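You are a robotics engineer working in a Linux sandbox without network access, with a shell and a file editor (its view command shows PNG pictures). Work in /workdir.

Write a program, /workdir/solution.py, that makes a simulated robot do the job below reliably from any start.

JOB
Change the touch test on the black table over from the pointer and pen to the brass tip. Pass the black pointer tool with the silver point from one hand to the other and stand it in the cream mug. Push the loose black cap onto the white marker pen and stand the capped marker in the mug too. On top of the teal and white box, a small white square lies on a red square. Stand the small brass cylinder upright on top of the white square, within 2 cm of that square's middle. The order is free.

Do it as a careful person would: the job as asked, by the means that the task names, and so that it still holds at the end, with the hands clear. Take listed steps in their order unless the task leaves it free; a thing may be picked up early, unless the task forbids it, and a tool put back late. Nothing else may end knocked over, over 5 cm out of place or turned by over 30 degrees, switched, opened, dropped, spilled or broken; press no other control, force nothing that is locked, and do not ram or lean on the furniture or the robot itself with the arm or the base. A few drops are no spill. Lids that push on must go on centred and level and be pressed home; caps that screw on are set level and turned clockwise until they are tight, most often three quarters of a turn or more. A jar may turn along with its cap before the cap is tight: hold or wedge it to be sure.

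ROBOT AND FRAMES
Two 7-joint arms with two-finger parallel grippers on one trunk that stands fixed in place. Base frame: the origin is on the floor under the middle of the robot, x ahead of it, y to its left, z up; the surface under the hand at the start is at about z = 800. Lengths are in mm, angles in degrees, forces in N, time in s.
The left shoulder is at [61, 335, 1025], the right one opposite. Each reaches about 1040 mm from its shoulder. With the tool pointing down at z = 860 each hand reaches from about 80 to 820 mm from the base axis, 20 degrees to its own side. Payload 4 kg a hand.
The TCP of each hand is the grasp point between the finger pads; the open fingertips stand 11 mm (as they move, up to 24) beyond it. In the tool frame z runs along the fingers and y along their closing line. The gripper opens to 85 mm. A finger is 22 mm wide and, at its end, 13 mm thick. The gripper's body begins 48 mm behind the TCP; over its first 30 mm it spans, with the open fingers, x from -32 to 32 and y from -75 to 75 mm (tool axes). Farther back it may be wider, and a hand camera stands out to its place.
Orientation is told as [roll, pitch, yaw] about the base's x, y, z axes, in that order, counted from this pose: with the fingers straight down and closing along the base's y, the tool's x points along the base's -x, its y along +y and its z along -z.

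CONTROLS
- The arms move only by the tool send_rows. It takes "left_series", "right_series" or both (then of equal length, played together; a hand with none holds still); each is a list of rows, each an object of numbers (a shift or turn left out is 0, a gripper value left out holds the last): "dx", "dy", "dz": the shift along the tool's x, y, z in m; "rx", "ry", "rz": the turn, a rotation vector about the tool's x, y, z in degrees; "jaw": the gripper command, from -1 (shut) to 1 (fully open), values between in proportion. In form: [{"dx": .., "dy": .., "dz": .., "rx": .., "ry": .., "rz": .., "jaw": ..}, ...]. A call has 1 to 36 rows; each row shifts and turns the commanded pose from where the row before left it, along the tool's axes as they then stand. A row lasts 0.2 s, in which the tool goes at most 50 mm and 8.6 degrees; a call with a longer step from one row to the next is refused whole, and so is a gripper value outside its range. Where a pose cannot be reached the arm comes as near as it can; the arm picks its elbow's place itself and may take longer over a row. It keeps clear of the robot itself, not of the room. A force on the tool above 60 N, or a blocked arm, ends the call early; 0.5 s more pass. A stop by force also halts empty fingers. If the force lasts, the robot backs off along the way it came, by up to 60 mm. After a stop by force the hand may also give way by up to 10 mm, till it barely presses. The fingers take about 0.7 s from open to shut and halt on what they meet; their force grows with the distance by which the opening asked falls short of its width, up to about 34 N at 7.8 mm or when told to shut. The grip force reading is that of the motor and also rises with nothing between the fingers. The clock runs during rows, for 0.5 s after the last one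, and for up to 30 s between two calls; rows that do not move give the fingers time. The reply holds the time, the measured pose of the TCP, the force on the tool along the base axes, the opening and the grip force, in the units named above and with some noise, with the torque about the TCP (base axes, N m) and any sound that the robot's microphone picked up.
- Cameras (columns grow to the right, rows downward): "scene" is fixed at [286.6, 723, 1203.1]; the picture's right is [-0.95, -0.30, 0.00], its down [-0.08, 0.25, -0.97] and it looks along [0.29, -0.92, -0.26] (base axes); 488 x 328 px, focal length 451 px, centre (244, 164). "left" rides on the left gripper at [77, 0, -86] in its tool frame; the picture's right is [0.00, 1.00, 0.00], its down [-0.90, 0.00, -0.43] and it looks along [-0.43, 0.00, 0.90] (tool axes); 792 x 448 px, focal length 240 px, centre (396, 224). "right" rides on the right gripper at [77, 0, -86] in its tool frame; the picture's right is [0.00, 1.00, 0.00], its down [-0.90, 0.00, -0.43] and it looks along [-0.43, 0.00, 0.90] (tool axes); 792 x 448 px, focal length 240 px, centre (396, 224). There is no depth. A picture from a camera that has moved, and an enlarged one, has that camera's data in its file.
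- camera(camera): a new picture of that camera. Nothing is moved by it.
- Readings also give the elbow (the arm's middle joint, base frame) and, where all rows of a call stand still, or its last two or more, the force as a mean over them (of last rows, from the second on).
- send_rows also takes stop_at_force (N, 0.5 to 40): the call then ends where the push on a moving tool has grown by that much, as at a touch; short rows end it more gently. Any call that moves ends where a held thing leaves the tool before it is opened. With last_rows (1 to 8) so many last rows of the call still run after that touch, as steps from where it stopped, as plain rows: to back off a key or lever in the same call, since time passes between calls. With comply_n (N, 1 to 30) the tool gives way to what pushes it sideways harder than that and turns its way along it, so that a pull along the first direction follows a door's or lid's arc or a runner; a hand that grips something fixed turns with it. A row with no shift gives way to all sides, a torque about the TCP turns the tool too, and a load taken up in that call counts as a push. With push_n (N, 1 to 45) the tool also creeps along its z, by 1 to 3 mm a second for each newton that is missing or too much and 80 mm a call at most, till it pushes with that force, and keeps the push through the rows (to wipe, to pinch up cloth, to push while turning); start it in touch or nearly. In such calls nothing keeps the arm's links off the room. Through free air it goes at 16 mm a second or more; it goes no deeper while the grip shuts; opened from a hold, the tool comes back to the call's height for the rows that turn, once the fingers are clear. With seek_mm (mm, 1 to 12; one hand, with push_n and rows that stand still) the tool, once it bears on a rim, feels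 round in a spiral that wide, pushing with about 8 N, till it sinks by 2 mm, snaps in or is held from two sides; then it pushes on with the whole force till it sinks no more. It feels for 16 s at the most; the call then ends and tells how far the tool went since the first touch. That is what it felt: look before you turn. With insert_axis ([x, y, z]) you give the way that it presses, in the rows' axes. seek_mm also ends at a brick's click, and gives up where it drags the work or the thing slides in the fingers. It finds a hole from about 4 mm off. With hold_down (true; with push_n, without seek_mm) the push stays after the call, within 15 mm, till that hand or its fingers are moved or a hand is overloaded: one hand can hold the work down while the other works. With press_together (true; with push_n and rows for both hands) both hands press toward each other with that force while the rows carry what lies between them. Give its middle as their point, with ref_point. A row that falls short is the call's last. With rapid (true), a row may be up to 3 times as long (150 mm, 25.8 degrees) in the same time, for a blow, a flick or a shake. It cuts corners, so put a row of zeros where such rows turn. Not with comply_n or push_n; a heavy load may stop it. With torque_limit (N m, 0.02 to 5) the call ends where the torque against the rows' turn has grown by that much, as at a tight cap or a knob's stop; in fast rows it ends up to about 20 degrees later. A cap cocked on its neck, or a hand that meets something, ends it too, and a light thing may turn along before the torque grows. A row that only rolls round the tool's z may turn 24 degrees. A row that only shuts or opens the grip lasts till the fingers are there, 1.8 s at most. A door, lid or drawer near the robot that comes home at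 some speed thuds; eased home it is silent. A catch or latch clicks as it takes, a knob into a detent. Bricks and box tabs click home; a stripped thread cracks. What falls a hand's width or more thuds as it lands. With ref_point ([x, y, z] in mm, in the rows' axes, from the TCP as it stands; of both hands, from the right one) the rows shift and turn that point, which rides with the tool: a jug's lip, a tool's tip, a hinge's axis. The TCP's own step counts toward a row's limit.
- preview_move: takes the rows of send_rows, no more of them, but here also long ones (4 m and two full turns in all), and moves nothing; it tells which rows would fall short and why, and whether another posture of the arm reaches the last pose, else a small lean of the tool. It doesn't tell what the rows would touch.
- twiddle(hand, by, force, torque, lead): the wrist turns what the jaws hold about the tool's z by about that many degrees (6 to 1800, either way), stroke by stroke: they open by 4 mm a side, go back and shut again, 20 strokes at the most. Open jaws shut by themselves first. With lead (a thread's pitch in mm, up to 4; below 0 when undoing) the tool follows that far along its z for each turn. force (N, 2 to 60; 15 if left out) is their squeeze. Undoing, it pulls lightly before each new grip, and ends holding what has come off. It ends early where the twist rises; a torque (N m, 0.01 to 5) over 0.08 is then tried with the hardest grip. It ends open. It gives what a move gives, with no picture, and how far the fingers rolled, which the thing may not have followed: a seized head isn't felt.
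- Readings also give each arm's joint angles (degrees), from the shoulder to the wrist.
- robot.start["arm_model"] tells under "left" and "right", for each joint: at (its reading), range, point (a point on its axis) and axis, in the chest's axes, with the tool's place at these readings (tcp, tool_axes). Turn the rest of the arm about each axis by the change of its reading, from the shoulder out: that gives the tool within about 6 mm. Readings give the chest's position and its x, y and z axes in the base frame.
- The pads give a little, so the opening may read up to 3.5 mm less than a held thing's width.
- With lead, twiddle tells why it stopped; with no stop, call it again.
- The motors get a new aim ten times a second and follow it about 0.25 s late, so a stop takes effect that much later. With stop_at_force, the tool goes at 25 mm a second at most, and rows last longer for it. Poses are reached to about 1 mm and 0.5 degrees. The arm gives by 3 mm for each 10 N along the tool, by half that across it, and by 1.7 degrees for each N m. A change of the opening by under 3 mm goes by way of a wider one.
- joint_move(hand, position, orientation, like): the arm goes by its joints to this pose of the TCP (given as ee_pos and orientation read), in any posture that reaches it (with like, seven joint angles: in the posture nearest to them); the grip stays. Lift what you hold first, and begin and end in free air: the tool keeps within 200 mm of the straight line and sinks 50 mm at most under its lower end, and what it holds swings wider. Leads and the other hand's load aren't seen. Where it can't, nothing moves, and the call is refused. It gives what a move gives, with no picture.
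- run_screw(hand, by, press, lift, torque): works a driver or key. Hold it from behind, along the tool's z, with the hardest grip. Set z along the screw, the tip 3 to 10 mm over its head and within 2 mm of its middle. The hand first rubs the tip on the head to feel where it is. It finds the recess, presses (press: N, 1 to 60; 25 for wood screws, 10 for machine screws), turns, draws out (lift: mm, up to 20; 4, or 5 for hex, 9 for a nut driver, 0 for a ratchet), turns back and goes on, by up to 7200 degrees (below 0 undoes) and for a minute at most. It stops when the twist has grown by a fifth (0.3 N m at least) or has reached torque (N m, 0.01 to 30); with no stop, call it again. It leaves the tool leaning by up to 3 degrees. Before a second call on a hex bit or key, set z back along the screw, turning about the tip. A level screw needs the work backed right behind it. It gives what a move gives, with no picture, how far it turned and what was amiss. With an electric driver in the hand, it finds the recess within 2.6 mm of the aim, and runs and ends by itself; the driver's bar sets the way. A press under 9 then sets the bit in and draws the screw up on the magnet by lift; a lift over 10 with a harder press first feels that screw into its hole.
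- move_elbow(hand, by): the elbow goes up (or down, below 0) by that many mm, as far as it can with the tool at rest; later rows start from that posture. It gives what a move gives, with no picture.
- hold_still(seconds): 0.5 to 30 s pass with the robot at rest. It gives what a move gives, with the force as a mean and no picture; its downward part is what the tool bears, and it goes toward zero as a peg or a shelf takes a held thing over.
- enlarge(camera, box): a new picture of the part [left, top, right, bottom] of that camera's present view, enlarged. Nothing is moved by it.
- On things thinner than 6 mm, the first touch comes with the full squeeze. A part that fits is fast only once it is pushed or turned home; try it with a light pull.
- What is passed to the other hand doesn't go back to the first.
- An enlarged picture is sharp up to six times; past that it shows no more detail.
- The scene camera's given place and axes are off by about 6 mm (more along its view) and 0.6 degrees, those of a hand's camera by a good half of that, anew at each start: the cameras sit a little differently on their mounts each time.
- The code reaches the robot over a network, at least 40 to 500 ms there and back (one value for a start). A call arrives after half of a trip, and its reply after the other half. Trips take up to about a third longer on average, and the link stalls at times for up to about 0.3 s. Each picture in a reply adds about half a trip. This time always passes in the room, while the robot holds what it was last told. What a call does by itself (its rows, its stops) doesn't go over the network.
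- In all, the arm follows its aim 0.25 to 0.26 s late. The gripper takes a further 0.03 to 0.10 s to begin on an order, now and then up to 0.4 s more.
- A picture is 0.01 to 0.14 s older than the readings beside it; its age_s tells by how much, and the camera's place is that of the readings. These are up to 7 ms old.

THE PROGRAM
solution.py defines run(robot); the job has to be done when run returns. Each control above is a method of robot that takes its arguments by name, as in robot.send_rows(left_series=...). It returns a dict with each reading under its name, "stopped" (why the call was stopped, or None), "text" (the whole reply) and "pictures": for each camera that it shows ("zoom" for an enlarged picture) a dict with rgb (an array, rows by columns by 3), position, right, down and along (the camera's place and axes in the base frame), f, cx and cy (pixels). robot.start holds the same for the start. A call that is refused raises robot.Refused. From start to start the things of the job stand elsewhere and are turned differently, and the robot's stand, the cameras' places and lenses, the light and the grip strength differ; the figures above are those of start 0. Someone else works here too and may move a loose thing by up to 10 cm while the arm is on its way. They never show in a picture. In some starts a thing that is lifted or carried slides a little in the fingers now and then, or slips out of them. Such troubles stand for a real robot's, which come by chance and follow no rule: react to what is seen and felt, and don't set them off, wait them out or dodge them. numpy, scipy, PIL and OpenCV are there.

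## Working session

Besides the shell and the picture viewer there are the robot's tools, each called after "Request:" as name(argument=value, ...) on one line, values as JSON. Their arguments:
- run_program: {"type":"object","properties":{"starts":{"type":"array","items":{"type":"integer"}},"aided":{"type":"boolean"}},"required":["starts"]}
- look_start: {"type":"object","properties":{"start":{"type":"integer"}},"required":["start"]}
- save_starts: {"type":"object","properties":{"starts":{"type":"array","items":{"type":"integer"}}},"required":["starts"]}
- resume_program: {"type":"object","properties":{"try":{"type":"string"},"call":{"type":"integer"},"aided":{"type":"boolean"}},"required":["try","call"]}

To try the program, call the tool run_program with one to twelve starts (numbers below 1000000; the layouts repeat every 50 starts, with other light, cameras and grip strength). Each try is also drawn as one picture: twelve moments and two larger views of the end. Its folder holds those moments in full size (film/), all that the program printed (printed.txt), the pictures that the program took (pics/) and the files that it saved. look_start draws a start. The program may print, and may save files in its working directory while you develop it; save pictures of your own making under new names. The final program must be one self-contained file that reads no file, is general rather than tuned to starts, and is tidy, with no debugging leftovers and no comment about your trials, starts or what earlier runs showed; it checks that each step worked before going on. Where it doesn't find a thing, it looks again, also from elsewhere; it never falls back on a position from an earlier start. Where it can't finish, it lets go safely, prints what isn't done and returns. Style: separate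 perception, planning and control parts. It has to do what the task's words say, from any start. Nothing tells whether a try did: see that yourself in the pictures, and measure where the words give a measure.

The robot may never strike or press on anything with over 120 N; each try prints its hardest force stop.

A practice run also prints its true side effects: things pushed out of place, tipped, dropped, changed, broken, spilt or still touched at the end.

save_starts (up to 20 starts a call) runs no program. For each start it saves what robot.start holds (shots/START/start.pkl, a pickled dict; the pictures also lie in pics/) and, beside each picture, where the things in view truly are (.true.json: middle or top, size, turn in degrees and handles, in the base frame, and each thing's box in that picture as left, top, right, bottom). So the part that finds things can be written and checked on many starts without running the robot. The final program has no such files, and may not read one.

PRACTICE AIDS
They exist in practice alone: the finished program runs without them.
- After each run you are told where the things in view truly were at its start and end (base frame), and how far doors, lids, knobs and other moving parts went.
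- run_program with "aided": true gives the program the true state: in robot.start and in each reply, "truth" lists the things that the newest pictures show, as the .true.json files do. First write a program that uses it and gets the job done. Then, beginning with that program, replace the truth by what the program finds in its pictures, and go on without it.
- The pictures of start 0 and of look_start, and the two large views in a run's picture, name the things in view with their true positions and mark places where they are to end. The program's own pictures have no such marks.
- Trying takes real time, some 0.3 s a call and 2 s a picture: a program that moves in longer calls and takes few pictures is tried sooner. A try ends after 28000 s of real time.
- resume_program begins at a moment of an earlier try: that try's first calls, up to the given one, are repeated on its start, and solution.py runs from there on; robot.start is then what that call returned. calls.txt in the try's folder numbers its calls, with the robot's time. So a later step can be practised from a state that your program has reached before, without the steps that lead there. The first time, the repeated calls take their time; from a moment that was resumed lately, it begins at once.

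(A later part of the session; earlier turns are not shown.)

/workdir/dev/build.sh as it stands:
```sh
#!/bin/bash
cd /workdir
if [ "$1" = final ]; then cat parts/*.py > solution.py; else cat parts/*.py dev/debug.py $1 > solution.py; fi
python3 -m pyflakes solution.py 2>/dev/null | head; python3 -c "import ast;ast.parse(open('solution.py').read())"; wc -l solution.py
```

```bash
cd /workdir; cat parts/40_control.py parts/60_job.py dev/debug.py dev/lg.sh
```

```text
# ======================================================================================
# Control
# ======================================================================================

class Trouble(Exception):
    """A step did not go as planned."""


def rows_along(poses):
    steps = inverse(poses[:-1]) @ poses[1:]
    values = np.hstack([steps[:, :3, 3] / 1000, Rotation.from_matrix(steps[:, :3, :3]).as_rotvec(degrees=True)])
    return [dict(zip(("dx", "dy", "dz", "rx", "ry", "rz"), row)) for row in values.tolist()]


def jaw_for(opening):
    return float(np.clip(2 * opening / FULL_OPENING - 1, -1, 1))


class Arms:
    """The two arms: their latest readings and the poses that they were last told to go to."""

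    MOST_ROWS = 36
    STILL = {"dx": 0.0}

    def __init__(self, robot):
        self.robot, self.reply = robot, robot.start
        self.aims = {hand: self.tool(hand) for hand in HANDS}
        self.sounds = ""

    def tool(self, hand):
        turned = Rotation.from_euler("xyz", self.reply[f"{hand}_orientation"], degrees=True).as_matrix()
        return make_pose(self.reply[f"{hand}_ee_pos"], turned @ READING_AXES)

    def opening(self, hand):
        return float(self.reply[f"{hand}_gripper_width"])

    def force(self, hand):
        return np.array(self.reply.get(f"{hand}_mean force", self.reply[f"{hand}_ft_force"]), float)

    def elbow(self, hand):
        return np.array(self.reply[f"{hand}_elbow"], float)

    def send(self, paths, opening=None, pause=1, **options):
        """Take one or both hands through poses and pause for some rows; returns why they stopped early, or None."""
        series = {hand: rows_along(np.array([self.aims[hand], *path])) for hand, path in paths.items()}
        if opening is not None:
            for rows in series.values():
                rows[0]["jaw"] = jaw_for(opening)
        length = max(map(len, series.values())) + pause
        for start in range(0, length, self.MOST_ROWS):
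            part = {f"{hand}_series": (rows + [self.STILL] * length)[:length][start:start + self.MOST_ROWS]
                    for hand, rows in series.items()}
            self.reply = self.robot.send_rows(**part, **options)
            self.sounds += "".join(line for line in self.reply["text"].splitlines() if line.startswith("heard"))
            if self.reply["stopped"]:
                break
        for hand, path in paths.items():
            arrived = not self.reply["stopped"] and distance_between(self.tool(hand), path[-1]) < 15
            self.aims[hand] = path[-1] if arrived else self.tool(hand)
        return self.reply["stopped"]

    def path(self, hand, waypoints, step=35.0):
        return glide(hand, [self.aims[hand], *waypoints], step)[1:]

    def can_follow(self, hand, waypoints):
        poses = glide(hand, [self.aims[hand], *waypoints], 60.0, 15.0)
        poses = poses[np.unique(np.linspace(0, len(poses) - 1, self.MOST_ROWS + 1).round().astype(int))]
        try:
            return "fall short" not in self.robot.preview_move(**{f"{hand}_series": rows_along(poses)})["text"]
        except self.robot.Refused:
            return False

    def move(self, hand, waypoints, opening=None, step=15.0):
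        stopped = self.send({hand: self.path(hand, waypoints, step)}, opening)
        if stopped or distance_between(self.tool(hand), waypoints[-1]) > 25:
            raise Trouble(f"the {hand} hand did not get through: {stopped or 'it fell short'}")

    def settle(self, hand, goal):
        """Take out what is left between the hand and its goal."""
        for _ in range(2):
            if distance_between(self.tool(hand), goal, lever=40.0) > 1.5:
                self.aims[hand] = self.tool(hand)
                self.move(hand, [goal])

    def feel(self, hand, goal, force, gently=0.0):
        """Go slowly and straight to a goal, most slowly for the last mm; returns whether something was met."""
        way = goal[:3, 3] - self.aims[hand][:3, 3]
        almost = shifted(goal, -unit(way) * min(gently, np.linalg.norm(way)))
        path = [*self.path(hand, [almost], 5.0), *glide(hand, [almost, goal], 1.6)[1:]]
        return bool(self.send({hand: path}, stop_at_force=force))

    def nudge(self, hand, by):
        self.send({hand: [shifted(self.aims[hand], by)]}, pause=3)

    def set_opening(self, hand, opening):
        self.send({hand: [self.aims[hand]]}, opening)

    def wait(self):
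        self.reply = self.robot.hold_still(seconds=0.8)


class Eyes:
    """The two hand cameras."""

    def __init__(self, arms):
        self.arms = arms
        self.mount_errors = {hand: np.eye(4) for hand in HANDS}

    def view(self, hand, picture):
        view = View(picture, hand, {h: (self.arms.tool(h), self.arms.opening(h)) for h in HANDS})
        view.correct(self.mount_errors[hand])
        return view

    def wide(self, hand):
        return self.view(hand, self.arms.robot.camera(camera=hand)["pictures"][hand])

    def close(self, wide, points, margin=15.0):
        """An enlarged view round these points, as a list that is empty if the wide view does not hold them."""
        size = np.array(wide.rgb.shape[1::-1])
        pixels = wide.project(points)
        pixels = pixels[np.all((pixels > 0) & (pixels < size), -1)]
        if len(pixels) < 0.4 * len(points):
            return []
        needed = np.ptp(pixels, axis=0) + 2 * margin / wide.pixel_size(points.mean(0))
        extent = size * np.clip(np.max(needed / size), 1 / 5, 1)
        corner = np.clip((pixels.min(0) + pixels.max(0) - extent) / 2, 0, size - extent)
        box = np.concatenate([corner, corner + extent]).round().astype(int).tolist()
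        return [self.view(wide.hand, self.arms.robot.enlarge(camera=wide.hand, box=box)["pictures"]["zoom"])]


# ======================================================================================
# The job
# ======================================================================================

LEAST_IN_MUG_SCORE = 0.2
SQUARE_TOLERANCE = 12.0
ROUNDS, TRIES = 3, 5


def exists(plans, limit=9.0):
    return any(plan.cost < limit for plan in itertools.islice(plans, 1))


class Job(Skills):
    """The three tasks. Each goes on from the present state, so that it can be called again after trouble."""

    def __init__(self, robot):
        super().__init__(robot)
        self.receiver = None
        self.capped = False
        self.blocked_spots = []

    def take_stock(self):
        views = self.survey()
        if self.recognise(BOX, views, BOX_AREA):
            self.recognise(WHITE_SQUARE, views, around(self.scene.poses[BOX][:3, 3], 150))
        for shape in (MUG, MARKER, POINTER, BRASS, CAP):
            self.recognise(shape, views, WORK_AREA)
        self.find(BOX)

    def free_hands(self, *needed):
        for hand, load in list(self.scene.loads.items()):
            if load.shape not in needed:
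                self.set_aside(hand)

    # The mug

    def mug_floor(self):
        self.find(MUG)
        return along(self.scene.poses[MUG], MUG_DEPTH)

    def mug_plans(self, hand, load):
        goals, costs = mug_goals(self.scene, load, self.blocked_spots)
        return put_plans(self.scene, hand, self.arms.tool(hand), load, goals, costs, MUG_DEPTH + 35)

    def check_mug(self, *shapes):
        """Look into the mug and note which of these things stand in it."""
        top, wides, views = self.mug_floor() + (MUG_DEPTH + 20) * Z, [], []
        for _ in range(2):
            hand = self.peer_at(top, used=[view.eye for view in wides], steepest=35)
            wides.append(self.eyes.wide(hand))
            views += self.eyes.close(wides[-1], outline_points(MUG, self.scene.poses[MUG]), 50.0)
        self.confirm(MUG, wides)
        mug = self.scene.poses[MUG]
        for shape in shapes:
            pose, score = fit_in_mug(shape, mug, views)
            if score > LEAST_IN_MUG_SCORE:
                self.scene.poses[shape] = pose
                self.scene.last_seen.pop(shape, None)
                self.placed.add(shape)
            else:
                self.scene.poses.pop(shape, None)
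                self.scene.last_seen.setdefault(shape, self.mug_floor())
                self.placed.discard(shape)

    def stand_in_mug(self, shape, hands, ends, helpers=()):
        floor = self.mug_floor()
        if np.linalg.norm(self.scene.last_seen.get(shape, np.inf) - floor) < 150:
            self.check_mug(shape)
            if shape in self.placed:
                return
        hand = self.take(shape, hands, lambda h: fit_to_stand(h, shape, ends, floor),
                         lambda h, load: exists(self.mug_plans(h, load)), helpers)
        load = self.scene.loads[hand]
        plan = self.bring_over(hand, MUG, lambda: self.mug_plans(hand, load))
        short = self.lower(plan)
        foot = along(self.held_pose(hand), shape.length * (load.grip[2, 2] > 0))
        self.recognise(MUG, [self.eyes.wide(OTHER[hand])], around(self.mug_floor(), 120))
        if short > 12 or np.linalg.norm((foot - self.mug_floor())[:2]) > MUG_BORE:
            self.blocked_spots.append(foot)
            self.arms.move(hand, [plan.hover])
            raise Trouble(f"the {shape.name} did not go down into the mug")
        self.let_go(plan)
        self.blocked_spots.clear()
        self.check_mug(shape)

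    def stow_pointer(self):
        self.free_hands(POINTER)
        self.mug_floor()
        if self.receiver is None:
            hands = [self.first_hand[POINTER]] if POINTER in self.first_hand else HANDS
            giver = self.take(POINTER, hands, lambda _: POINTER_FRONT,
                              lambda hand, load: exists(handover_plans(self.scene, hand, load)))
            load = self.take_over_pointer(giver)
            self.receiver = OTHER[giver]
            self.hand_on(giver, load)
        self.stand_in_mug(POINTER, [self.receiver], POINTER_BUTT)

    def cap_grasps(self, hand):
        """Grasps of the cap's closed end with which the capped marker can be stood in the mug."""
        frames, costs = CAP_END
        return frames, fit_to_stand(hand, CAPPED, (seated(0.0) @ frames, costs), self.mug_floor())[1]

    def choose_cap_hand(self):
        def effort(hand):
            ways = (self.ways_to_take(CAP, [hand], self.cap_grasps),
                    self.ways_to_take(MARKER, [OTHER[hand]], lambda _: MARKER_MIDDLE))
            return sum(next((plan.cost for plan in way), 20.0) for way in ways)

        held = self.scene.holder(CAP) or OTHER.get(self.scene.holder(MARKER))
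        if held:
            return held
        self.find(CAP)
        self.find(MARKER)
        return min(HANDS, key=effort)

    def stow_marker(self):
        self.free_hands(MARKER, CAP, CAPPED)
        if not self.capped:
            cap_hand = self.choose_cap_hand()
            marker_hand = OTHER[cap_hand]
            self.take(CAP, [cap_hand], self.cap_grasps, lambda _, load: load.grip[2, 2] > 0.1, [marker_hand])
            cap = self.scene.loads[cap_hand]
            self.take(MARKER, [marker_hand], lambda _: MARKER_MIDDLE,
                      lambda hand, load: exists(capping_plans(self.scene, hand, load, cap)), [cap_hand])
            if self.scene.holder(CAP) is None:
                return
            load = self.press_cap(marker_hand)
            self.capped = True
            self.hand_on(marker_hand, load)
        self.stand_in_mug(CAPPED, HANDS, CAPPED_END)

    # The white square

    def square_plans(self, hand, load):
        return put_plans(self.scene, hand, self.arms.tool(hand), load, *square_goals(self.scene, load), 35)

    def brass_is_set(self):
        if BRASS not in self.scene.poses:
            return False
        brass, square = self.scene.poses[BRASS], self.scene.poses[WHITE_SQUARE]
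        offset = BRASS.middle(brass) - square[:3, 3] - BRASS.length / 2 * Z
        return abs(brass[2, 2]) > 0.95 and abs(offset[2]) < 3 and np.linalg.norm(offset) < SQUARE_TOLERANCE

    def check_square(self):
        """Look whether the brass cylinder stands on the white square."""
        square = self.scene.poses[WHITE_SQUARE][:3, 3]
        self.scene.poses[BRASS] = make_pose(square) @ BRASS.rests[0].pose
        self.placed.discard(BRASS)
        hand = self.peer_at(square + 20 * Z, steepest=60)
        self.confirm(BRASS, self.look(hand, BRASS, self.scene.poses[BRASS]))
        if self.brass_is_set():
            self.placed.add(BRASS)

    def set_brass(self):
        self.free_hands(BRASS)
        self.find(WHITE_SQUARE)
        if self.scene.holder(BRASS) is None:
            self.find(BRASS)
        if not self.brass_is_set():
            square = self.scene.poses[WHITE_SQUARE][:3, 3]
            hand = self.take(BRASS, HANDS, lambda h: fit_to_stand(h, BRASS, BRASS_END, square),
                             lambda h, load: exists(self.square_plans(h, load)))
            plan = self.bring_over(hand, WHITE_SQUARE, lambda: self.square_plans(hand, self.scene.loads[hand]))
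            if abs(self.lower(plan)) > 8:
                self.arms.move(hand, [plan.hover])
                raise Trouble("the brass cylinder did not come down on the white square")
            self.let_go(plan)
        self.check_square()

    # The whole

    def attempt(self, step, *arguments):
        try:
            step(*arguments)
        except (Trouble, self.arms.robot.Refused) as trouble:
            self.note_losses()
            print("Trouble:", trouble)

    def release(self, hand):
        """Set down whatever a hand still holds, if need be right where the hand is."""
        self.attempt(self.set_aside, hand)
        if self.scene.loads.pop(hand, None):
            tool = self.arms.tool(hand)
            self.arms.feel(hand, shifted(tool, (TABLE_Z - tool[2, 3]) * Z), 3.0)
            self.arms.set_opening(hand, self.arms.opening(hand) + 20)
            self.back_off(hand)

    def do(self):
        tasks = {POINTER: (self.stow_pointer, "the pointer is not passed over and standing in the mug"),
                 CAPPED: (self.stow_marker, "the marker is not capped and standing in the mug"),
                 BRASS: (self.set_brass, "the brass cylinder is not standing on the white square")}
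        self.attempt(self.take_stock)
        for _ in range(ROUNDS if BOX in self.scene.poses else 0):
            for shape, (task, _) in tasks.items():
                for _ in range(TRIES):
                    if shape not in self.placed:
                        self.attempt(task)
            if self.placed == set(tasks):
                break
        for hand in HANDS:
            self.attempt(self.release, hand)
        for hand in HANDS:
            self.attempt(self.go_home, hand)
        missing = [report for shape, (_, report) in tasks.items() if shape not in self.placed]
        print("Not done: " + "; ".join(missing) if missing else "Done.")


def run(robot):
    Job(robot).do()


# ---------------------------------------------------------------- development logging
import pickle, time, traceback
np.set_printoptions(precision=1, suppress=True, linewidth=250)
_LOG = open('log.txt', 'a')
_J = [None]
_DUMP = []
_NAMES = {'pointer': 'black pointer tool', 'marker': 'white marker pen', 'capped marker': 'white marker pen', 'cap': 'black marker cap',
          'brass cylinder': 'brass test cylinder', 'mug': 'mug', 'box': 'teal and white box', 'white square': 'white square'}
_T = {}
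_N = [0]
def _log(*a):
    print(f"[{_N[0]} {_J[0].arms.reply.get('time_s', 0):.0f}s c{time.process_time():.0f}]", *a, file=_LOG, flush=True)
def _desc(hand, t):
    z = t[:3, 2]
    return f'{hand[0]}{t[:3,3].round()} tilt {angle_between(-Z,z):.0f} az {bearing(z):.0f} tw {twist_of(hand,t):.0f}'
def _gd(g):
    return f'o{g[:3,3]} ax{np.degrees(np.arctan2(g[0,2],g[2,2])):.1f}'
class _Spy:
    def __init__(self, robot):
        self._r, self.start, self.Refused = robot, robot.start, robot.Refused
    def __getattr__(self, name):
        f = getattr(self._r, name)
        def call(**k):
            r = f(**k); _N[0] += 1
            for t in r.get('truth') or []: _T[t['name']] = t
            ex = [l for l in r['text'].split('\n') if l and not l.startswith(('left_', 'right_', 'chest', 'time_s')) and 'allow' not in l]
            if name == 'preview_move':
                if 'fall short' in r['text']: _log('  preview:', r['text'][:230].replace('\n', ' '))
            elif name not in ('camera', 'enlarge'):
                _J[0].arms.reply = r
                for h in HANDS:
                    if h + '_series' in k or k.get('hand') == h:
                        t = _J[0].arms.tool(h)
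                        _log('   ', name[:4], len(k.get(h + '_series', [])), k.get('stop_at_force', ''), _desc(h, t), 'w', r[h + '_gripper_width'], r[h + '_grip_force'], 'F', r[h + '_ft_force'],
                             'q', np.round(r[h + '_joint angles']).astype(int).tolist(), 'de', int(np.linalg.norm(elbow_and_wrist(h, t)[0] - r[h + '_elbow'])), r['stopped'] or '', ex or '')
            return r
        return call
def _wrap(cls, name, before=None, after=None):
    f = getattr(cls, name)
    def g(self, *a, **k):
        if before: before(self, *a, **k)
        try:
            r = f(self, *a, **k)
        except Trouble as e:
            if not getattr(e, 'seen', 0): e.seen = 1; _log('TROUBLE in', name, e)
            raise
        if after: after(self, r, *a, **k)
        return r
    setattr(cls, name, g)
def _nm(a): return ' '.join(x.name if isinstance(x, Shape) else x for x in a if isinstance(x, (Shape, str)))
for _n in 'pick lay_down bring_over take_over_pointer check_square press_cap aim_cap watch go_home let_go hand_on stow_pointer stow_marker set_brass check_mug confirm find lower'.split():
    if hasattr(Job, _n):
        _wrap(Job, _n, None if _n in ('find', 'go_home', 'confirm') else (lambda n: lambda s, *a, **k: _log(n, _nm(a)))(_n))
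def _rec(s, r, shape, views, area):
    t = _T.get(_NAMES[shape.name]); p = s.scene.poses.get(shape)
    sc = None if p is None else round(fit_resting(shape, p, views, 0.3, 1.0)[1], 2)
    _log('  recognise', shape.name, r, sc, None if p is None else (shape.middle(p), round(float(bearing(p[:3, 2]))), round(p[2, 2])), t and (t['centre'], t['yaw'], t['tilt']))
    if not r: _dump('rec', shape=shape.name, views=views, area=area, pose=p, truth=t)
_wrap(Job, 'recognise', after=_rec)
def _dump(kind, views, **k):
    vs = [dict(png=cv2.imencode('.png', v.rgb)[1], f=v.f, cx=v.cx, cy=v.cy, pose=v.pose, hand=v.hand, hands=v.hands) for v in views]
    with open('dump.pkl', 'ab') as f: pickle.dump(dict(kind=kind, n=_N[0], views=vs, **k), f)
_fit_held = fit_held
def fit_held(shape, grip, views, holder):
    g, s = _fit_held(shape, grip, views, holder)
    t = _T.get(_NAMES[shape.name]); w = _J[0].arms.tool(holder) @ g
    _log('  held', shape.name, holder, len(views), f'{s:.2f}', _gd(grip), '->', _gd(g), '| mid', along(w, 64.5 if shape is CAPPED else shape.length / 2), f'tilt {angle_between(w[:3,2], Z):.1f}', t and (t['centre'], t['yaw'], t['tilt']))
    _dump('held', views, shape=shape.name, grip=grip, fit=g, score=s, holder=holder, truth=t)
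    return g, s
_fit_in_mug = fit_in_mug
def fit_in_mug(shape, mug, views):
    p, s = _fit_in_mug(shape, mug, views)
    t = _T.get(_NAMES[shape.name])
    _log('  in mug', shape.name, f'{s:.2f}', along(p, 64.5 if shape is CAPPED else shape.length / 2), f'tilt {angle_between(p[:3,2], Z):.1f}', t and (t['centre'], t['yaw'], t['tilt']))
    _dump('mug', views, shape=shape.name, mug=mug, fit=p, score=s, truth=t)
    return p, s
_wrap(Job, 'approach', lambda s, p: _log('  plan', f'{p.cost:.1f}', _desc(p.hand, p.tool), p.opening, '' if p.grip is None else _gd(p.grip)))
def run(robot):
    job = _J[0] = Job(_Spy(robot))
    for t in robot.start.get('truth') or []: _T[t['name']] = t
    try:
        job.do()
    except Exception:
        _log(traceback.format_exc()); print(traceback.format_exc()[-600:])
    _log('END', [s.name for s in job.placed]); print('placed', len(job.placed), 'calls', _N[0], 'cpu', int(time.process_time()))
_wrap(Arms, 'nudge', after=lambda s, r, *a: _log('   keys', {k: v for k, v in s.reply.items() if 'force' in k}) if not getattr(s, '_k', 0) and not setattr(s, '_k', 1) else 0)
#!/bin/bash
# compact log: lg.sh run [all]
f=$(ls -d /workdir/runs/$1*)
for d in $f; do echo "== $d"; if [ -z "$2" ]; then grep -v '     send\|     hold' $d/log.txt | grep -v '\] watch\|\] let_go\|\] lower' | sed 's/array//g; s/  */ /g' | cut -c1-210; else sed 's/array//g; s/  */ /g' $d/log.txt| cut -c1-220; fi; done
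```

```bash
cd /workdir; cat parts/50_skills.py
```

```text
# --- skills: moving about, keeping track of things, picking, putting and meeting ------

WORK_AREA = (280, 1020, -480, 300)
WHOLE_TABLE = (220, 1100, -800, 420)
BOX_AREA = (500, 900, 50, 450)
SURVEY = [{"left": tool_pose((400, 170, 1040), 0, 0, -90), "right": tool_pose((400, -200, 1040), 0, 0, 90)},
          {"left": tool_pose((420, 110, 1020), 20, -20, 0), "right": tool_pose((420, -220, 1020), 20, 10, 0)},
          {"left": tool_pose((600, 40, 1020), 35, -25, -10), "right": tool_pose((620, -230, 1020), 35, 10, 0)}]
LEAST_SCORE = {POINTER: 0.28, MARKER: 0.28, CAPPED: 0.28, CAP: 0.38, BRASS: 0.32, MUG: 0.36,
               BOX: 0.45, RED_SQUARE: 0.26, WHITE_SQUARE: 0.28}
EXPECTED_BONUS = 0.08
LEAST_HELD_SCORE = 0.12
LOOSE_THINGS = (MUG, MARKER, CAPPED, POINTER, BRASS, CAP)


def outline_points(shape, pose):
    return np.vstack([apply(pose, shape.points), along(pose, shape.length)])


def spots_over(area, counts):
    """Middles of the cells into which an area of the table is cut."""
    x, y = grid(*[np.linspace(low, high, 2 * count + 1)[1::2] for low, high, count in zip(area[::2], area[1::2], counts)])
    return np.column_stack([x, y, np.full(len(x), TABLE_Z)])


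class Skills:
    """Steps that join perception, planning and control; each raises Trouble if it does not work."""

    def __init__(self, robot):
        self.arms = Arms(robot)
        self.eyes = Eyes(self.arms)
        self.scene = Scene()
        self.placed = set()
        self.first_hand = {}

    # Moving about

    def body(self, hand, opening=None):
        return hand_spheres(max(self.arms.opening(hand), opening or 0.0), self.scene.loads.get(hand))

    def arm_solids(self, hand):
        return arm_solids(hand, self.arms.tool(hand), self.arms.opening(hand), self.scene.loads.get(hand),
                          self.arms.elbow(hand))

    def route(self, hand, goal, others, onward=(), opening=None):
        """Waypoints that lead past the other solids to a goal from which the hand can go onward, or None."""
        ways = routes(hand, self.arms.tool(hand), goal, self.body(hand, opening), self.scene.solids() + others)
        return next((way[1:] for way in ways[:3] if self.arms.can_follow(hand, [*way[1:], *onward])), None)

    def follow(self, hand, waypoints, opening=None):
        loaded = hand in self.scene.loads
        self.arms.move(hand, waypoints, None if loaded else opening, step=30.0 if loaded else 45.0)
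        self.check_holds()

    def travel(self, hand, goal, onward=(), opening=None):
        """Take a hand to a goal; returns whether there was a way."""
        waypoints = self.route(hand, goal, self.arm_solids(OTHER[hand]), onward, opening)
        if waypoints:
            self.follow(hand, waypoints, opening)
        return bool(waypoints)

    def go_home(self, hand):
        for rise in (0, 60, 120, 0, 60):
            goal = shifted(HOME[hand], rise * Z)
            if distance_between(self.arms.tool(hand), goal) < 30 or self.travel(hand, goal):
                return
            self.arms.feel(hand, backed_off(self.arms.tool(hand), 35), 10.0)
        raise Trouble(f"the {hand} hand finds no way back")

    def first_that(self, works, plans, most=8):
        """The first plan for which works is true; plans much like one that has failed are passed over."""
        failed = []
        for plan in plans:
            if all(other.hand != plan.hand or distance_between(other.tool, plan.tool) > 25 for other in failed):
                if works(plan):
                    return plan
                failed.append(plan)
                if len(failed) == most:
                    break
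        raise Trouble("no way was found to get there")

    def approach(self, plan):
        """Take a hand to a plan's hover, with the other hand out of its way; returns whether there was a way."""
        hand, opening = plan.hand, None if plan.hand in self.scene.loads else plan.opening
        room = clearance(np.array([plan.hover, plan.tool]), self.body(hand, plan.opening), self.arm_solids(OTHER[hand]), hand)
        if room.min() > 25 and self.travel(hand, plan.hover, [plan.tool], opening):
            return True
        self.go_home(OTHER[hand])
        return self.travel(hand, plan.hover, [plan.tool], opening)

    def back_off(self, hand, distance=60.0):
        self.arms.move(hand, [backed_off(self.arms.tool(hand), distance)], step=20.0)

    def note_losses(self):
        """Forget loads that are no longer between the fingers; returns their shapes."""
        lost = []
        for hand, load in list(self.scene.loads.items()):
            if self.arms.opening(hand) < 2 * load.shape.radius - 5.5 or "left the tool" in str(self.arms.reply.get("stopped")):
                self.arms.wait()
            if self.arms.opening(hand) < 3:
                del self.scene.loads[hand]
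                self.scene.last_seen[load.shape] = np.append(self.arms.tool(hand)[:2, 3], TABLE_Z)
                lost.append(load.shape)
        return lost

    def check_holds(self):
        for shape in self.note_losses():
            raise Trouble(f"the {shape.name} slipped out of the fingers")

    def grips(self, hand, shape):
        return -5.5 < self.arms.opening(hand) - 2 * shape.radius < 4

    # Keeping track of things

    def survey(self):
        """Views of the whole table, with which the cameras are calibrated."""
        views = [self.eyes.view(hand, self.arms.robot.start["pictures"][hand]) for hand in HANDS]
        for poses in SURVEY:
            if self.arms.send({hand: self.arms.path(hand, [poses[hand]], 45.0) for hand in HANDS}):
                break
            views += [self.eyes.wide(hand) for hand in HANDS]
        self.eyes.mount_errors = calibrate(views)
        return views

    def is_explained(self, shape, fit, views):
        """Whether something else that is known accounts for a find."""
        middle = shape.middle(fit[0])
        for other, pose in self.scene.poses.items():
            if other is not shape and any(solid.distance(middle) < 0 for solid in self.scene.solids_of(other)):
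                if other in self.placed or other not in LOOSE_THINGS:
                    return True
                if fit_resting(other, pose, views, 3.0, 1.0)[1] - LEAST_SCORE[other] > fit[1] - LEAST_SCORE[shape] - 0.1:
                    return True
        return False

    def candidates(self, shape, views, area):
        """Fits (pose, score) of a thing on whatever it may rest on."""
        poses = self.scene.poses
        if shape is BOX:
            return [(pose @ turn(Z, 180 * (pose[0, 0] < 0)), score) for pose, score in search(BOX, views, area, count=3)]
        if shape is WHITE_SQUARE:
            red, score = best_fit(search(RED_SQUARE, views, area, poses[BOX][2, 3], 3))
            return search(shape, views, around(red[:3, 3], 12), red[2, 3], 2) if score > LEAST_SCORE[RED_SQUARE] else []
        found = search(shape, views, area)
        for support, reach in ((BOX, (-111, 111, -165, 165)), (WHITE_SQUARE, (-15, 15, -15, 15))):
            if shape in self.scene.last_seen and support in poses:
                found += search(shape, views, np.repeat(poses[support][:2, 3], 2) + reach, poses[support][2, 3], 2)
        return [fit for fit in found if fit[1] >= LEAST_SCORE[shape] and not self.is_explained(shape, fit, views)]

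    def recognise(self, shape, views, area):
        """Look for a resting thing where it was and within an area; returns whether it was found."""
        scene = self.scene
        found = self.candidates(shape, views, area)
        if shape in scene.poses:
            pose, score = fit_resting(shape, scene.poses[shape], views)
            found.append((pose, score + EXPECTED_BONUS))
        pose, score = best_fit(found)
        if score < LEAST_SCORE[shape]:
            return False
        moved = shape not in scene.poses or distance_between(pose, scene.poses[shape]) > 10
        scene.poses[shape] = fit_resting(shape, pose, views, reach=1.5, finest=0.3)[0]
        scene.last_seen.pop(shape, None)
        if shape is MUG and moved:
            scene.handle = handle_bearing(scene.poses[MUG], views)
        return True

    def look(self, hand, shape, pose):
        wide = self.eyes.wide(hand)
        return [wide] + self.eyes.close(wide, outline_points(shape, pose))

    def watch(self, hand, point, keep_from=(), **wishes):
        """Take a hand to where its camera sees a point."""
        screens = self.scene.solids() + list(keep_from)
        solids = screens + self.arm_solids(OTHER[hand])
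        opening = None if hand in self.scene.loads else FULL_OPENING
        plans = look_plans(hand, self.arms.tool(hand), point, self.body(hand, opening), solids,
                           screens if keep_from else solids, **wishes)
        self.first_that(lambda plan: self.travel(hand, plan.tool, opening=opening), plans)

    def peer_at(self, point, **wishes):
        """Have the best placed hand look at a point, with the other one out of the way; returns that hand."""
        hand = min(HANDS, key=lambda h: np.linalg.norm(point - SHOULDER[h]) + 400 * (h in self.scene.loads))
        self.go_home(OTHER[hand])
        self.watch(hand, point, **wishes)
        return hand

    def find(self, shape):
        """Look for a thing whose place is not known: round where it was last, then all over the table."""
        if shape in self.scene.poses:
            return
        area = BOX_AREA if shape in (BOX, WHITE_SQUARE) else WORK_AREA
        rounds = [(spots_over(area, (2, 2)), area), (spots_over(WHOLE_TABLE, (2, 3)), WHOLE_TABLE)]
        if shape in self.scene.last_seen:
            last = self.scene.last_seen[shape]
            rounds = [([last], around(last, 200)), ([last], area)] + rounds
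        views = []
        for points, region in rounds:
            for point in points:
                try:
                    hand = self.peer_at(point + 30 * Z, used=[view.eye for view in views], steepest=60)
                except Trouble:
                    self.check_holds()
                    continue
                views.append(self.eyes.wide(hand))
            if views and self.recognise(shape, views, region):
                return
        raise Trouble(f"the {shape.name} was not found")

    def confirm(self, shape, views):
        """Make sure that a thing is where these views show it, and follow neighbours that have been moved."""
        scene = self.scene
        middle = shape.middle(scene.poses[shape])
        if not self.recognise(shape, views, around(middle, 40 if shape is WHITE_SQUARE else 120)):
            del scene.poses[shape]
            scene.last_seen[shape] = middle
            raise Trouble(f"the {shape.name} is no longer where it was")
        for other in LOOSE_THINGS:
            if other is shape or other in self.placed or other not in scene.poses:
                continue
            pose = scene.poses[other]
            if np.linalg.norm(other.middle(pose) - middle) < 260 and views_of(other, pose, views):
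                if fit_resting(other, pose, views, 3.0, 1.0)[1] + EXPECTED_BONUS < LEAST_SCORE[other]:
                    self.recognise(other, views, around(other.middle(pose), 120))

    def measure_grip(self, hand, wides):
        """Measure how a thing sits in a hand, from enlargements of both cameras' views."""
        load = self.scene.loads[hand]
        points = outline_points(load.shape, self.arms.tool(hand) @ load.grip)
        views = [view for wide in wides for view in self.eyes.close(wide, points)]
        grip, score = fit_held(load.shape, load.grip, views, hand) if views else (load.grip, 0.0)
        if score > LEAST_HELD_SCORE:
            load.grip = grip

    # Picking and putting

    def pick(self, shape, planner):
        """Pick a thing up by the first of planner()'s plans that can be carried out; returns the hand."""
        def approach_alone(plan):
            self.set_aside(plan.hand)
            self.go_home(OTHER[plan.hand])
            return self.approach(plan)

        for _ in range(4):
            self.find(shape)
            plan, expected = self.first_that(approach_alone, planner()), self.scene.poses[shape]
            self.confirm(shape, self.look(plan.hand, shape, expected))
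            if distance_between(self.scene.poses[shape], expected) < 12:
                break
        else:
            raise Trouble(f"the {shape.name} does not stay in one place")
        hand, goal = plan.hand, self.scene.poses[shape] @ inverse(expected) @ plan.tool
        self.arms.move(hand, [backed_off(goal, 45)])
        self.arms.settle(hand, backed_off(goal, 45))
        if self.arms.feel(hand, goal, 5.0) and distance_between(self.arms.tool(hand), goal) > 4:
            self.back_off(hand)
            raise Trouble(f"the fingers met something on their way to the {shape.name}")
        self.arms.settle(hand, goal)
        self.arms.set_opening(hand, 0.0)
        self.first_hand.setdefault(shape, hand)
        if not self.grips(hand, shape):
            self.arms.set_opening(hand, plan.opening)
            self.back_off(hand)
            raise Trouble(f"the fingers did not close properly on the {shape.name}")
        del self.scene.poses[shape]
        self.scene.loads[hand] = Load(shape, plan.grip)
        self.arms.move(hand, [shifted(goal, 10 * Z), backed_off(shifted(goal, 10 * Z), 40)])
        self.check_holds()
        return hand

    def lower(self, plan):
        """Lower a load until it touches; returns how far above its planned place it stopped."""
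        self.arms.settle(plan.hand, plan.hover)
        self.arms.feel(plan.hand, shifted(plan.tool, -12 * Z), 3.0, gently=20.0)
        self.check_holds()
        return self.arms.tool(plan.hand)[2, 3] - plan.tool[2, 3]

    def let_go(self, plan):
        """Open the fingers a little and draw them back; the thing is taken to stay as it was held."""
        hand = plan.hand
        load = self.scene.loads.pop(hand)
        self.scene.poses[load.shape] = self.arms.tool(hand) @ load.grip
        self.arms.set_opening(hand, plan.opening)
        self.back_off(hand)

    def lay_down(self, hand, taker, choices):
        """Lay a held thing on a free part of the table, where the taker can pick it up in one of the chosen ways."""
        load = self.scene.loads[hand]
        goals, costs = table_goals(self.scene, taker, load, choices)
        plan = self.first_that(self.approach, put_plans(self.scene, hand, self.arms.tool(hand), load, goals, costs, 35))
        self.lower(plan)
        self.let_go(plan)
        place = load.shape.middle(self.scene.poses.pop(load.shape))
        self.scene.last_seen[load.shape] = place
        self.recognise(load.shape, [self.eyes.wide(hand)], around(place, 80))

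    def set_aside(self, hand):
        if hand in self.scene.loads:
            self.lay_down(hand, hand, ANYHOW[self.scene.loads[hand].shape])

    def ways_to_take(self, shape, hands, wanted, helpers=()):
        """Plans to pick a thing up as wanted, or in any way in order to lay it down for a new grasp."""
        def plans(takers, choices, extra=0.0):
            for hand in takers:
                frames, costs = choices(hand)
                costs = costs + REGRASP_COST * (hand in self.scene.loads)
                yield pick_plans(self.scene, hand, self.arms.tool(hand), shape, (frames, costs + extra))

        direct = heapq.merge(*plans(hands, wanted), key=lambda plan: plan.cost)
        for plan in direct:
            if plan.cost > REGRASP_COST + 0.5:
                fetching = plans([*hands, *helpers], lambda _: ANYHOW[shape], REGRASP_COST)
                yield from heapq.merge([plan], direct, *fetching, key=lambda plan: plan.cost)
                return
            yield plan
        yield from heapq.merge(*plans([*hands, *helpers], lambda _: ANYHOW[shape], REGRASP_COST), key=lambda plan: plan.cost)

    def take(self, shape, hands, wanted, usable, helpers=()):
        """Have one of these hands hold a thing in a usable way, laying it down for a new grasp if need be.

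        wanted(hand) gives the grasps that suit what comes next; helpers may fetch what is out of reach.
        """
        for _ in range(3):
            hand = self.scene.holder(shape) or self.pick(shape, lambda: self.ways_to_take(shape, hands, wanted, helpers))
            if hand in hands and usable(hand, self.scene.loads[hand]):
                return hand
            hands = [hand] if hand in hands else hands
            self.lay_down(hand, hands[0], wanted(hands[0]))
        raise Trouble(f"no usable grasp of the {shape.name} was found")

    def bring_over(self, hand, target, planner):
        """Carry a load to its hover over a target and have the other hand check both; returns the plan."""
        watcher, load = OTHER[hand], self.scene.loads[hand]
        self.find(target)
        plan, watched_at = self.first_that(self.approach, planner()), None
        for _ in range(4):
            if watched_at is None or distance_between(self.arms.tool(watcher), watched_at) > 10:
                busy = [solid for tool in (plan.hover, plan.tool) for solid in arm_solids(hand, tool, plan.opening)]
                self.watch(watcher, load.shape.middle(plan.hover @ load.grip), busy, facing=plan.tool[:3, 1])
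                watched_at = self.arms.tool(watcher)
            wides = [self.eyes.wide(h) for h in HANDS]
            self.measure_grip(hand, wides)
            points = outline_points(target, self.scene.poses[target])
            self.confirm(target, [view for wide in wides for view in self.eyes.close(wide, points, 120.0)] or wides)
            before = self.arms.tool(hand)
            plan = self.first_that(self.approach, planner())
            if distance_between(plan.hover, before) < 30:
                return plan
        raise Trouble(f"the hand does not come to rest over the {target.name}")

    # Working with both hands

    def meet(self, plans):
        """Bring both hands to their hovers; returns the plan of the hand that is to come closer."""
        def approach_both(plan):
            holder, partner, load = plan.hand, plan.partner, self.scene.loads[plan.hand]
            if clearance(plan.tool[None], self.body(holder), self.arm_solids(partner.hand), holder)[0] < 10:
                self.go_home(partner.hand)
            first = self.route(holder, plan.tool, self.arm_solids(partner.hand), [plan.tool @ make_pose(-70 * Z)])
            waiting = arm_solids(holder, plan.tool, self.arms.opening(holder), load)
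            if not (first and self.route(partner.hand, partner.hover, waiting, [partner.tool], partner.opening)):
                return False
            self.follow(holder, first)
            return self.travel(partner.hand, partner.hover, [partner.tool], partner.opening)

        return self.first_that(approach_both, plans).partner

    def held_pose(self, hand):
        return self.arms.tool(hand) @ self.scene.loads[hand].grip

    def hand_on(self, giver, load):
        """Open the giver's fingers, draw them back and make sure that the other hand has the load."""
        del self.scene.loads[giver]
        self.scene.loads[OTHER[giver]] = load
        self.arms.set_opening(giver, 2 * load.shape.radius + 18)
        self.arms.move(giver, [self.arms.tool(giver) @ make_pose(-70 * Z)])
        self.check_holds()

    def take_over_pointer(self, giver):
        """Close the other hand on the held pointer; returns its load."""
        receiver = OTHER[giver]
        plan = self.meet(handover_plans(self.scene, giver, self.scene.loads[giver]))
        expected = plan.tool @ plan.grip
        self.measure_grip(giver, [self.eyes.wide(hand) for hand in HANDS])
        change = self.held_pose(giver) @ inverse(expected)
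        hover, goal = change @ plan.hover, change @ plan.tool
        holding = hand_solids(self.arms.tool(giver), self.arms.opening(giver))
        if clearance(np.array([hover, goal]), hand_spheres(plan.opening), holding).min() < 0:
            raise Trouble("the pointer has slid too far to be taken as planned")
        self.arms.move(receiver, [hover])
        self.arms.settle(receiver, hover)
        if not self.arms.feel(receiver, goal, 4.0):
            self.arms.settle(receiver, goal)
            self.arms.set_opening(receiver, 0.0)
        if not (self.grips(giver, POINTER) and self.grips(receiver, POINTER)):
            self.arms.set_opening(receiver, plan.opening)
            self.arms.move(receiver, [hover])
            raise Trouble(f"the {receiver} hand did not get hold of the pointer")
        return Load(POINTER, inverse(self.arms.tool(receiver)) @ self.held_pose(giver))

    def aim_cap(self, marker_hand):
        """Line the cap up in front of the nib; returns the cap hand's pose with the cap home."""
        cap_hand, loads = OTHER[marker_hand], self.scene.loads
        self.meet(capping_plans(self.scene, marker_hand, loads[marker_hand], loads[cap_hand]))
        for _ in range(4):
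            wides = [self.eyes.wide(hand) for hand in HANDS]
            for hand in HANDS:
                self.measure_grip(hand, wides)
            marker, now = self.held_pose(marker_hand), self.arms.tool(cap_hand)
            seats = marker @ seated(np.arange(0, 360, 0.5)) @ inverse(loads[cap_hand].grip)
            seat = seats[np.argmin(distance_between(seats, now, lever=1000.0))]
            peek, hover = shifted(seat, peek_shift(seat, marker[:3, 2])), shifted(seat, CAP_STANDOFF * marker[:3, 2])
            holding = hand_solids(self.arms.tool(marker_hand), self.arms.opening(marker_hand))
            if clearance(np.array([peek, hover, seat]), hand_spheres(2 * CAP.radius), holding).min() < 0:
                raise Trouble("marker or cap has slid too far for the hands to come together")
            steady = distance_between(peek, now) < 12
            self.arms.move(cap_hand, [peek, hover] if steady else [shifted(now, 25 * marker[:3, 2]), peek])
            self.check_holds()
            if steady:
                self.arms.settle(cap_hand, hover)
                return seat
        raise Trouble("the cap could not be lined up with the marker")

    def press_cap(self, marker_hand):
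        """Push the cap home and try it with a light pull; returns the cap hand's load."""
        cap_hand, arms = OTHER[marker_hand], self.arms
        seat, axis = self.aim_cap(marker_hand), self.held_pose(marker_hand)[:3, 2]
        arms.nudge(cap_hand, np.zeros(3))
        unloaded = arms.force(cap_hand) - arms.force(marker_hand)

        def push():
            return (arms.force(cap_hand) - arms.force(marker_hand) - unloaded) @ axis / 2

        def gap():
            return (arms.tool(cap_hand) - seat)[:3, 3] @ axis

        arms.sounds = ""
        arms.feel(cap_hand, shifted(seat, 3 * axis), 9.0)
        fast = False
        if gap() < 18:
            for _ in range(20):
                if push() > 30 or gap() < -16 or "snap" in arms.sounds:
                    break
                arms.nudge(cap_hand, -2.0 * axis)
                self.check_holds()
            trial = 3.0 if "snap" in arms.sounds else 8.0
            for _ in range(14):
                arms.nudge(cap_hand, axis * max(push() / 3, 2.0))
                fast = push() < -trial
                if fast:
                    break
        if not fast:
            arms.move(cap_hand, [shifted(seat, CAP_STANDOFF * axis)], step=10.0)
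            raise Trouble("the cap did not go on")
        arms.nudge(cap_hand, -3.0 * axis)
        self.check_holds()
        return Load(CAPPED, self.scene.loads[cap_hand].grip @ inverse(seated(0.0)))
```

```bash
cd /workdir; sed -i '/_wrap(Arms, .nudge., after/d' dev/debug.py; dev/build.sh
```

```text
2036 solution.py
```

Request:
run_program(starts=[16,13], aided=true)

```text
start 16: the program ran to its end; ended at 143 s after 45 calls; force stops 0; side effects: none; picture: runs/010_start16/film.png
truly, at the start (base frame, mm): black pointer tool middle [594.0, -34.0, 811.0], turned 4.0 degrees; mug middle [580.0, -333.0, 847.0], turned 146.0 degrees; white marker pen middle [572.0, -136.0, 808.0], turned -2.0 degrees; brass test cylinder middle [440.0, -92.0, 820.0], turned 22.0 degrees; white square middle [640.0, 190.0, 894.0], turned 0.0 degrees; red test square middle [640.0, 190.0, 886.0], turned 0.0 degrees; teal and white box middle [653.0, 217.0, 840.0], turned -1.0 degrees; black marker cap middle [449.0, -180.0, 821.0], turned 0.0 degrees; camera lead middle [828.0, 189.0, 1028.0]; lamp head middle [648.0, 285.0, 1375.0], turned to 0.0 degrees (shut -25.0, open 25.0); lamp swivel foot middle [658.0, 428.0, 890.0], turned to 0.0 degrees (shut -60.0, open 60.0); lower lamp arm middle [598.0, 513.0, 1084.0], turned to 0.0 degrees (shut -20.0, open 20.0)
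truly, at the end (base frame, mm): black pointer tool middle [471.0, 6.0, 812.0], turned -99.0 degrees; mug middle [580.0, -333.0, 847.0], turned 146.0 degrees; white marker pen middle [572.0, -136.0, 808.0], turned -2.0 degrees; brass test cylinder middle [440.0, -92.0, 820.0], turned 22.0 degrees; white square middle [640.0, 190.0, 894.0], turned 0.0 degrees; black marker cap middle [449.0, -180.0, 821.0], turned 0.0 degrees; red test square middle [640.0, 190.0, 886.0], turned 0.0 degrees; teal and white box middle [653.0, 217.0, 840.0], turned -1.0 degrees; lamp swivel foot middle [658.0, 428.0, 890.0], turned to 0.0 degrees (shut -60.0, open 60.0); camera lead middle [828.0, 189.0, 1028.0]
truly, parts that move: lamp head turns from -25 (shut) to 25 (open) degrees: 0 at the start, 0 to 0 on the way, 0 at the end; lamp swivel foot turns from -60 (shut) to 60 (open) degrees: 0 at the start, 0 to 0 on the way, 0 at the end; lower lamp arm turns from -20 (shut) to 20 (open) degrees: 0 at the start, 0 to 0 on the way, 0 at the end
Trouble: no way was found to get there
Trouble: no way was found to get there
Trouble: no way was found to get there
Trouble: no way was found to get there
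Trouble: no way was found to get there
Trouble: no way was found to get there
Trouble: no way was found to get there
Trouble: no way was found to get there
Trouble: no way was found to get there
Trouble: no way was found to get there
Trouble: no way was found to get there
Trouble: no way was found to get there
Trouble: no way was found to get there
Trouble: no way was found to get there
Trouble: no way was found to get there
Trouble: no way was found to get there
Trouble: no way was found to get there
Trouble: no way was found to get there
Trouble: no way was found to get there
Trouble: no way was found to get there
Trouble: no way was found to get there
Trouble: no way was found to get there
Trouble: no way was found to get there
Trouble: no way was found to get there
Trouble: no way was found to get there
Trouble: no way was found to get there
Trouble: no way was found to get there
Trouble: no way was found to get there
Trouble: no way was found to get there
Trouble: no way was found to get there
Trouble: no way was found to get there
Trouble: no way was found to get there
Trouble: no way was found to get there
Trouble: no way was found to get there
Trouble: no way was found to get there
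Trouble: no way was found to get there
Trouble: no way was found to get there
Trouble: no way was found to get there
Trouble: no way was found to get there
Trouble: no way was found to get there
Trouble: no way was found to get there
Trouble: no way was found to get there
Trouble: no way was found to get there
Trouble: no way was found to get there
Trouble: no way was found to get there
Trouble: no way was found to get there
Not done: the pointer is not passed over and standing in the mug; the marker is not capped and standing in the mug; the brass cylinder is not standing on the white square
placed 0 calls 45 cpu 170

start 13: the program ran to its end; ended at 328 s after 194 calls; force stops 0; side effects: none; picture: runs/010_start13/film.png
truly, at the start (base frame, mm): black pointer tool middle [919.0, 24.0, 811.0], turned -33.0 degrees; mug middle [780.0, -278.0, 847.0], turned 144.0 degrees; white marker pen middle [622.0, -86.0, 808.0], turned -2.0 degrees; brass test cylinder middle [828.0, -87.0, 820.0], turned 123.0 degrees; white square middle [690.0, 240.0, 894.0], turned 0.0 degrees; black marker cap middle [499.0, -130.0, 821.0], turned 0.0 degrees; lamp head middle [698.0, 335.0, 1375.0], turned to 0.0 degrees (shut -25.0, open 25.0)
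truly, at the end (base frame, mm): black pointer tool middle [810.0, -283.0, 865.0], turned -148.0 degrees; mug middle [781.0, -278.0, 847.0], turned 144.0 degrees; white marker pen middle [796.0, -265.0, 872.0], turned 41.0 degrees; brass test cylinder middle [689.0, 240.0, 917.0], turned 123.0 degrees; white square middle [690.0, 240.0, 894.0], turned 0.0 degrees; red test square middle [690.0, 240.0, 886.0], turned 0.0 degrees; teal and white box middle [703.0, 267.0, 840.0], turned -1.0 degrees; lamp swivel foot middle [708.0, 478.0, 890.0], turned to 0.0 degrees (shut -60.0, open 60.0); black marker cap middle [795.0, -266.0, 929.0], turned 40.0 degrees; lower lamp arm middle [648.0, 563.0, 1084.0], turned to 0.0 degrees (shut -20.0, open 20.0); camera lead middle [878.0, 239.0, 1028.0]; upper lamp arm middle [643.0, 569.0, 1245.0], turned to 0.0 degrees (shut -25.0, open 25.0)
truly, parts that move: lamp head turns from -25 (shut) to 25 (open) degrees: 0 at the start, 0 to 0 on the way, 0 at the end; lamp swivel foot turns from -60 (shut) to 60 (open) degrees: 0 at the start, 0 to 0 on the way, 0 at the end; lower lamp arm turns from -20 (shut) to 20 (open) degrees: 0 at the start, 0 to 0 on the way, 0 at the end; upper lamp arm turns from -25 (shut) to 25 (open) degrees: 0 at the start, 0 to 0 on the way, 0 at the end
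Done.
placed 3 calls 194 cpu 116
```

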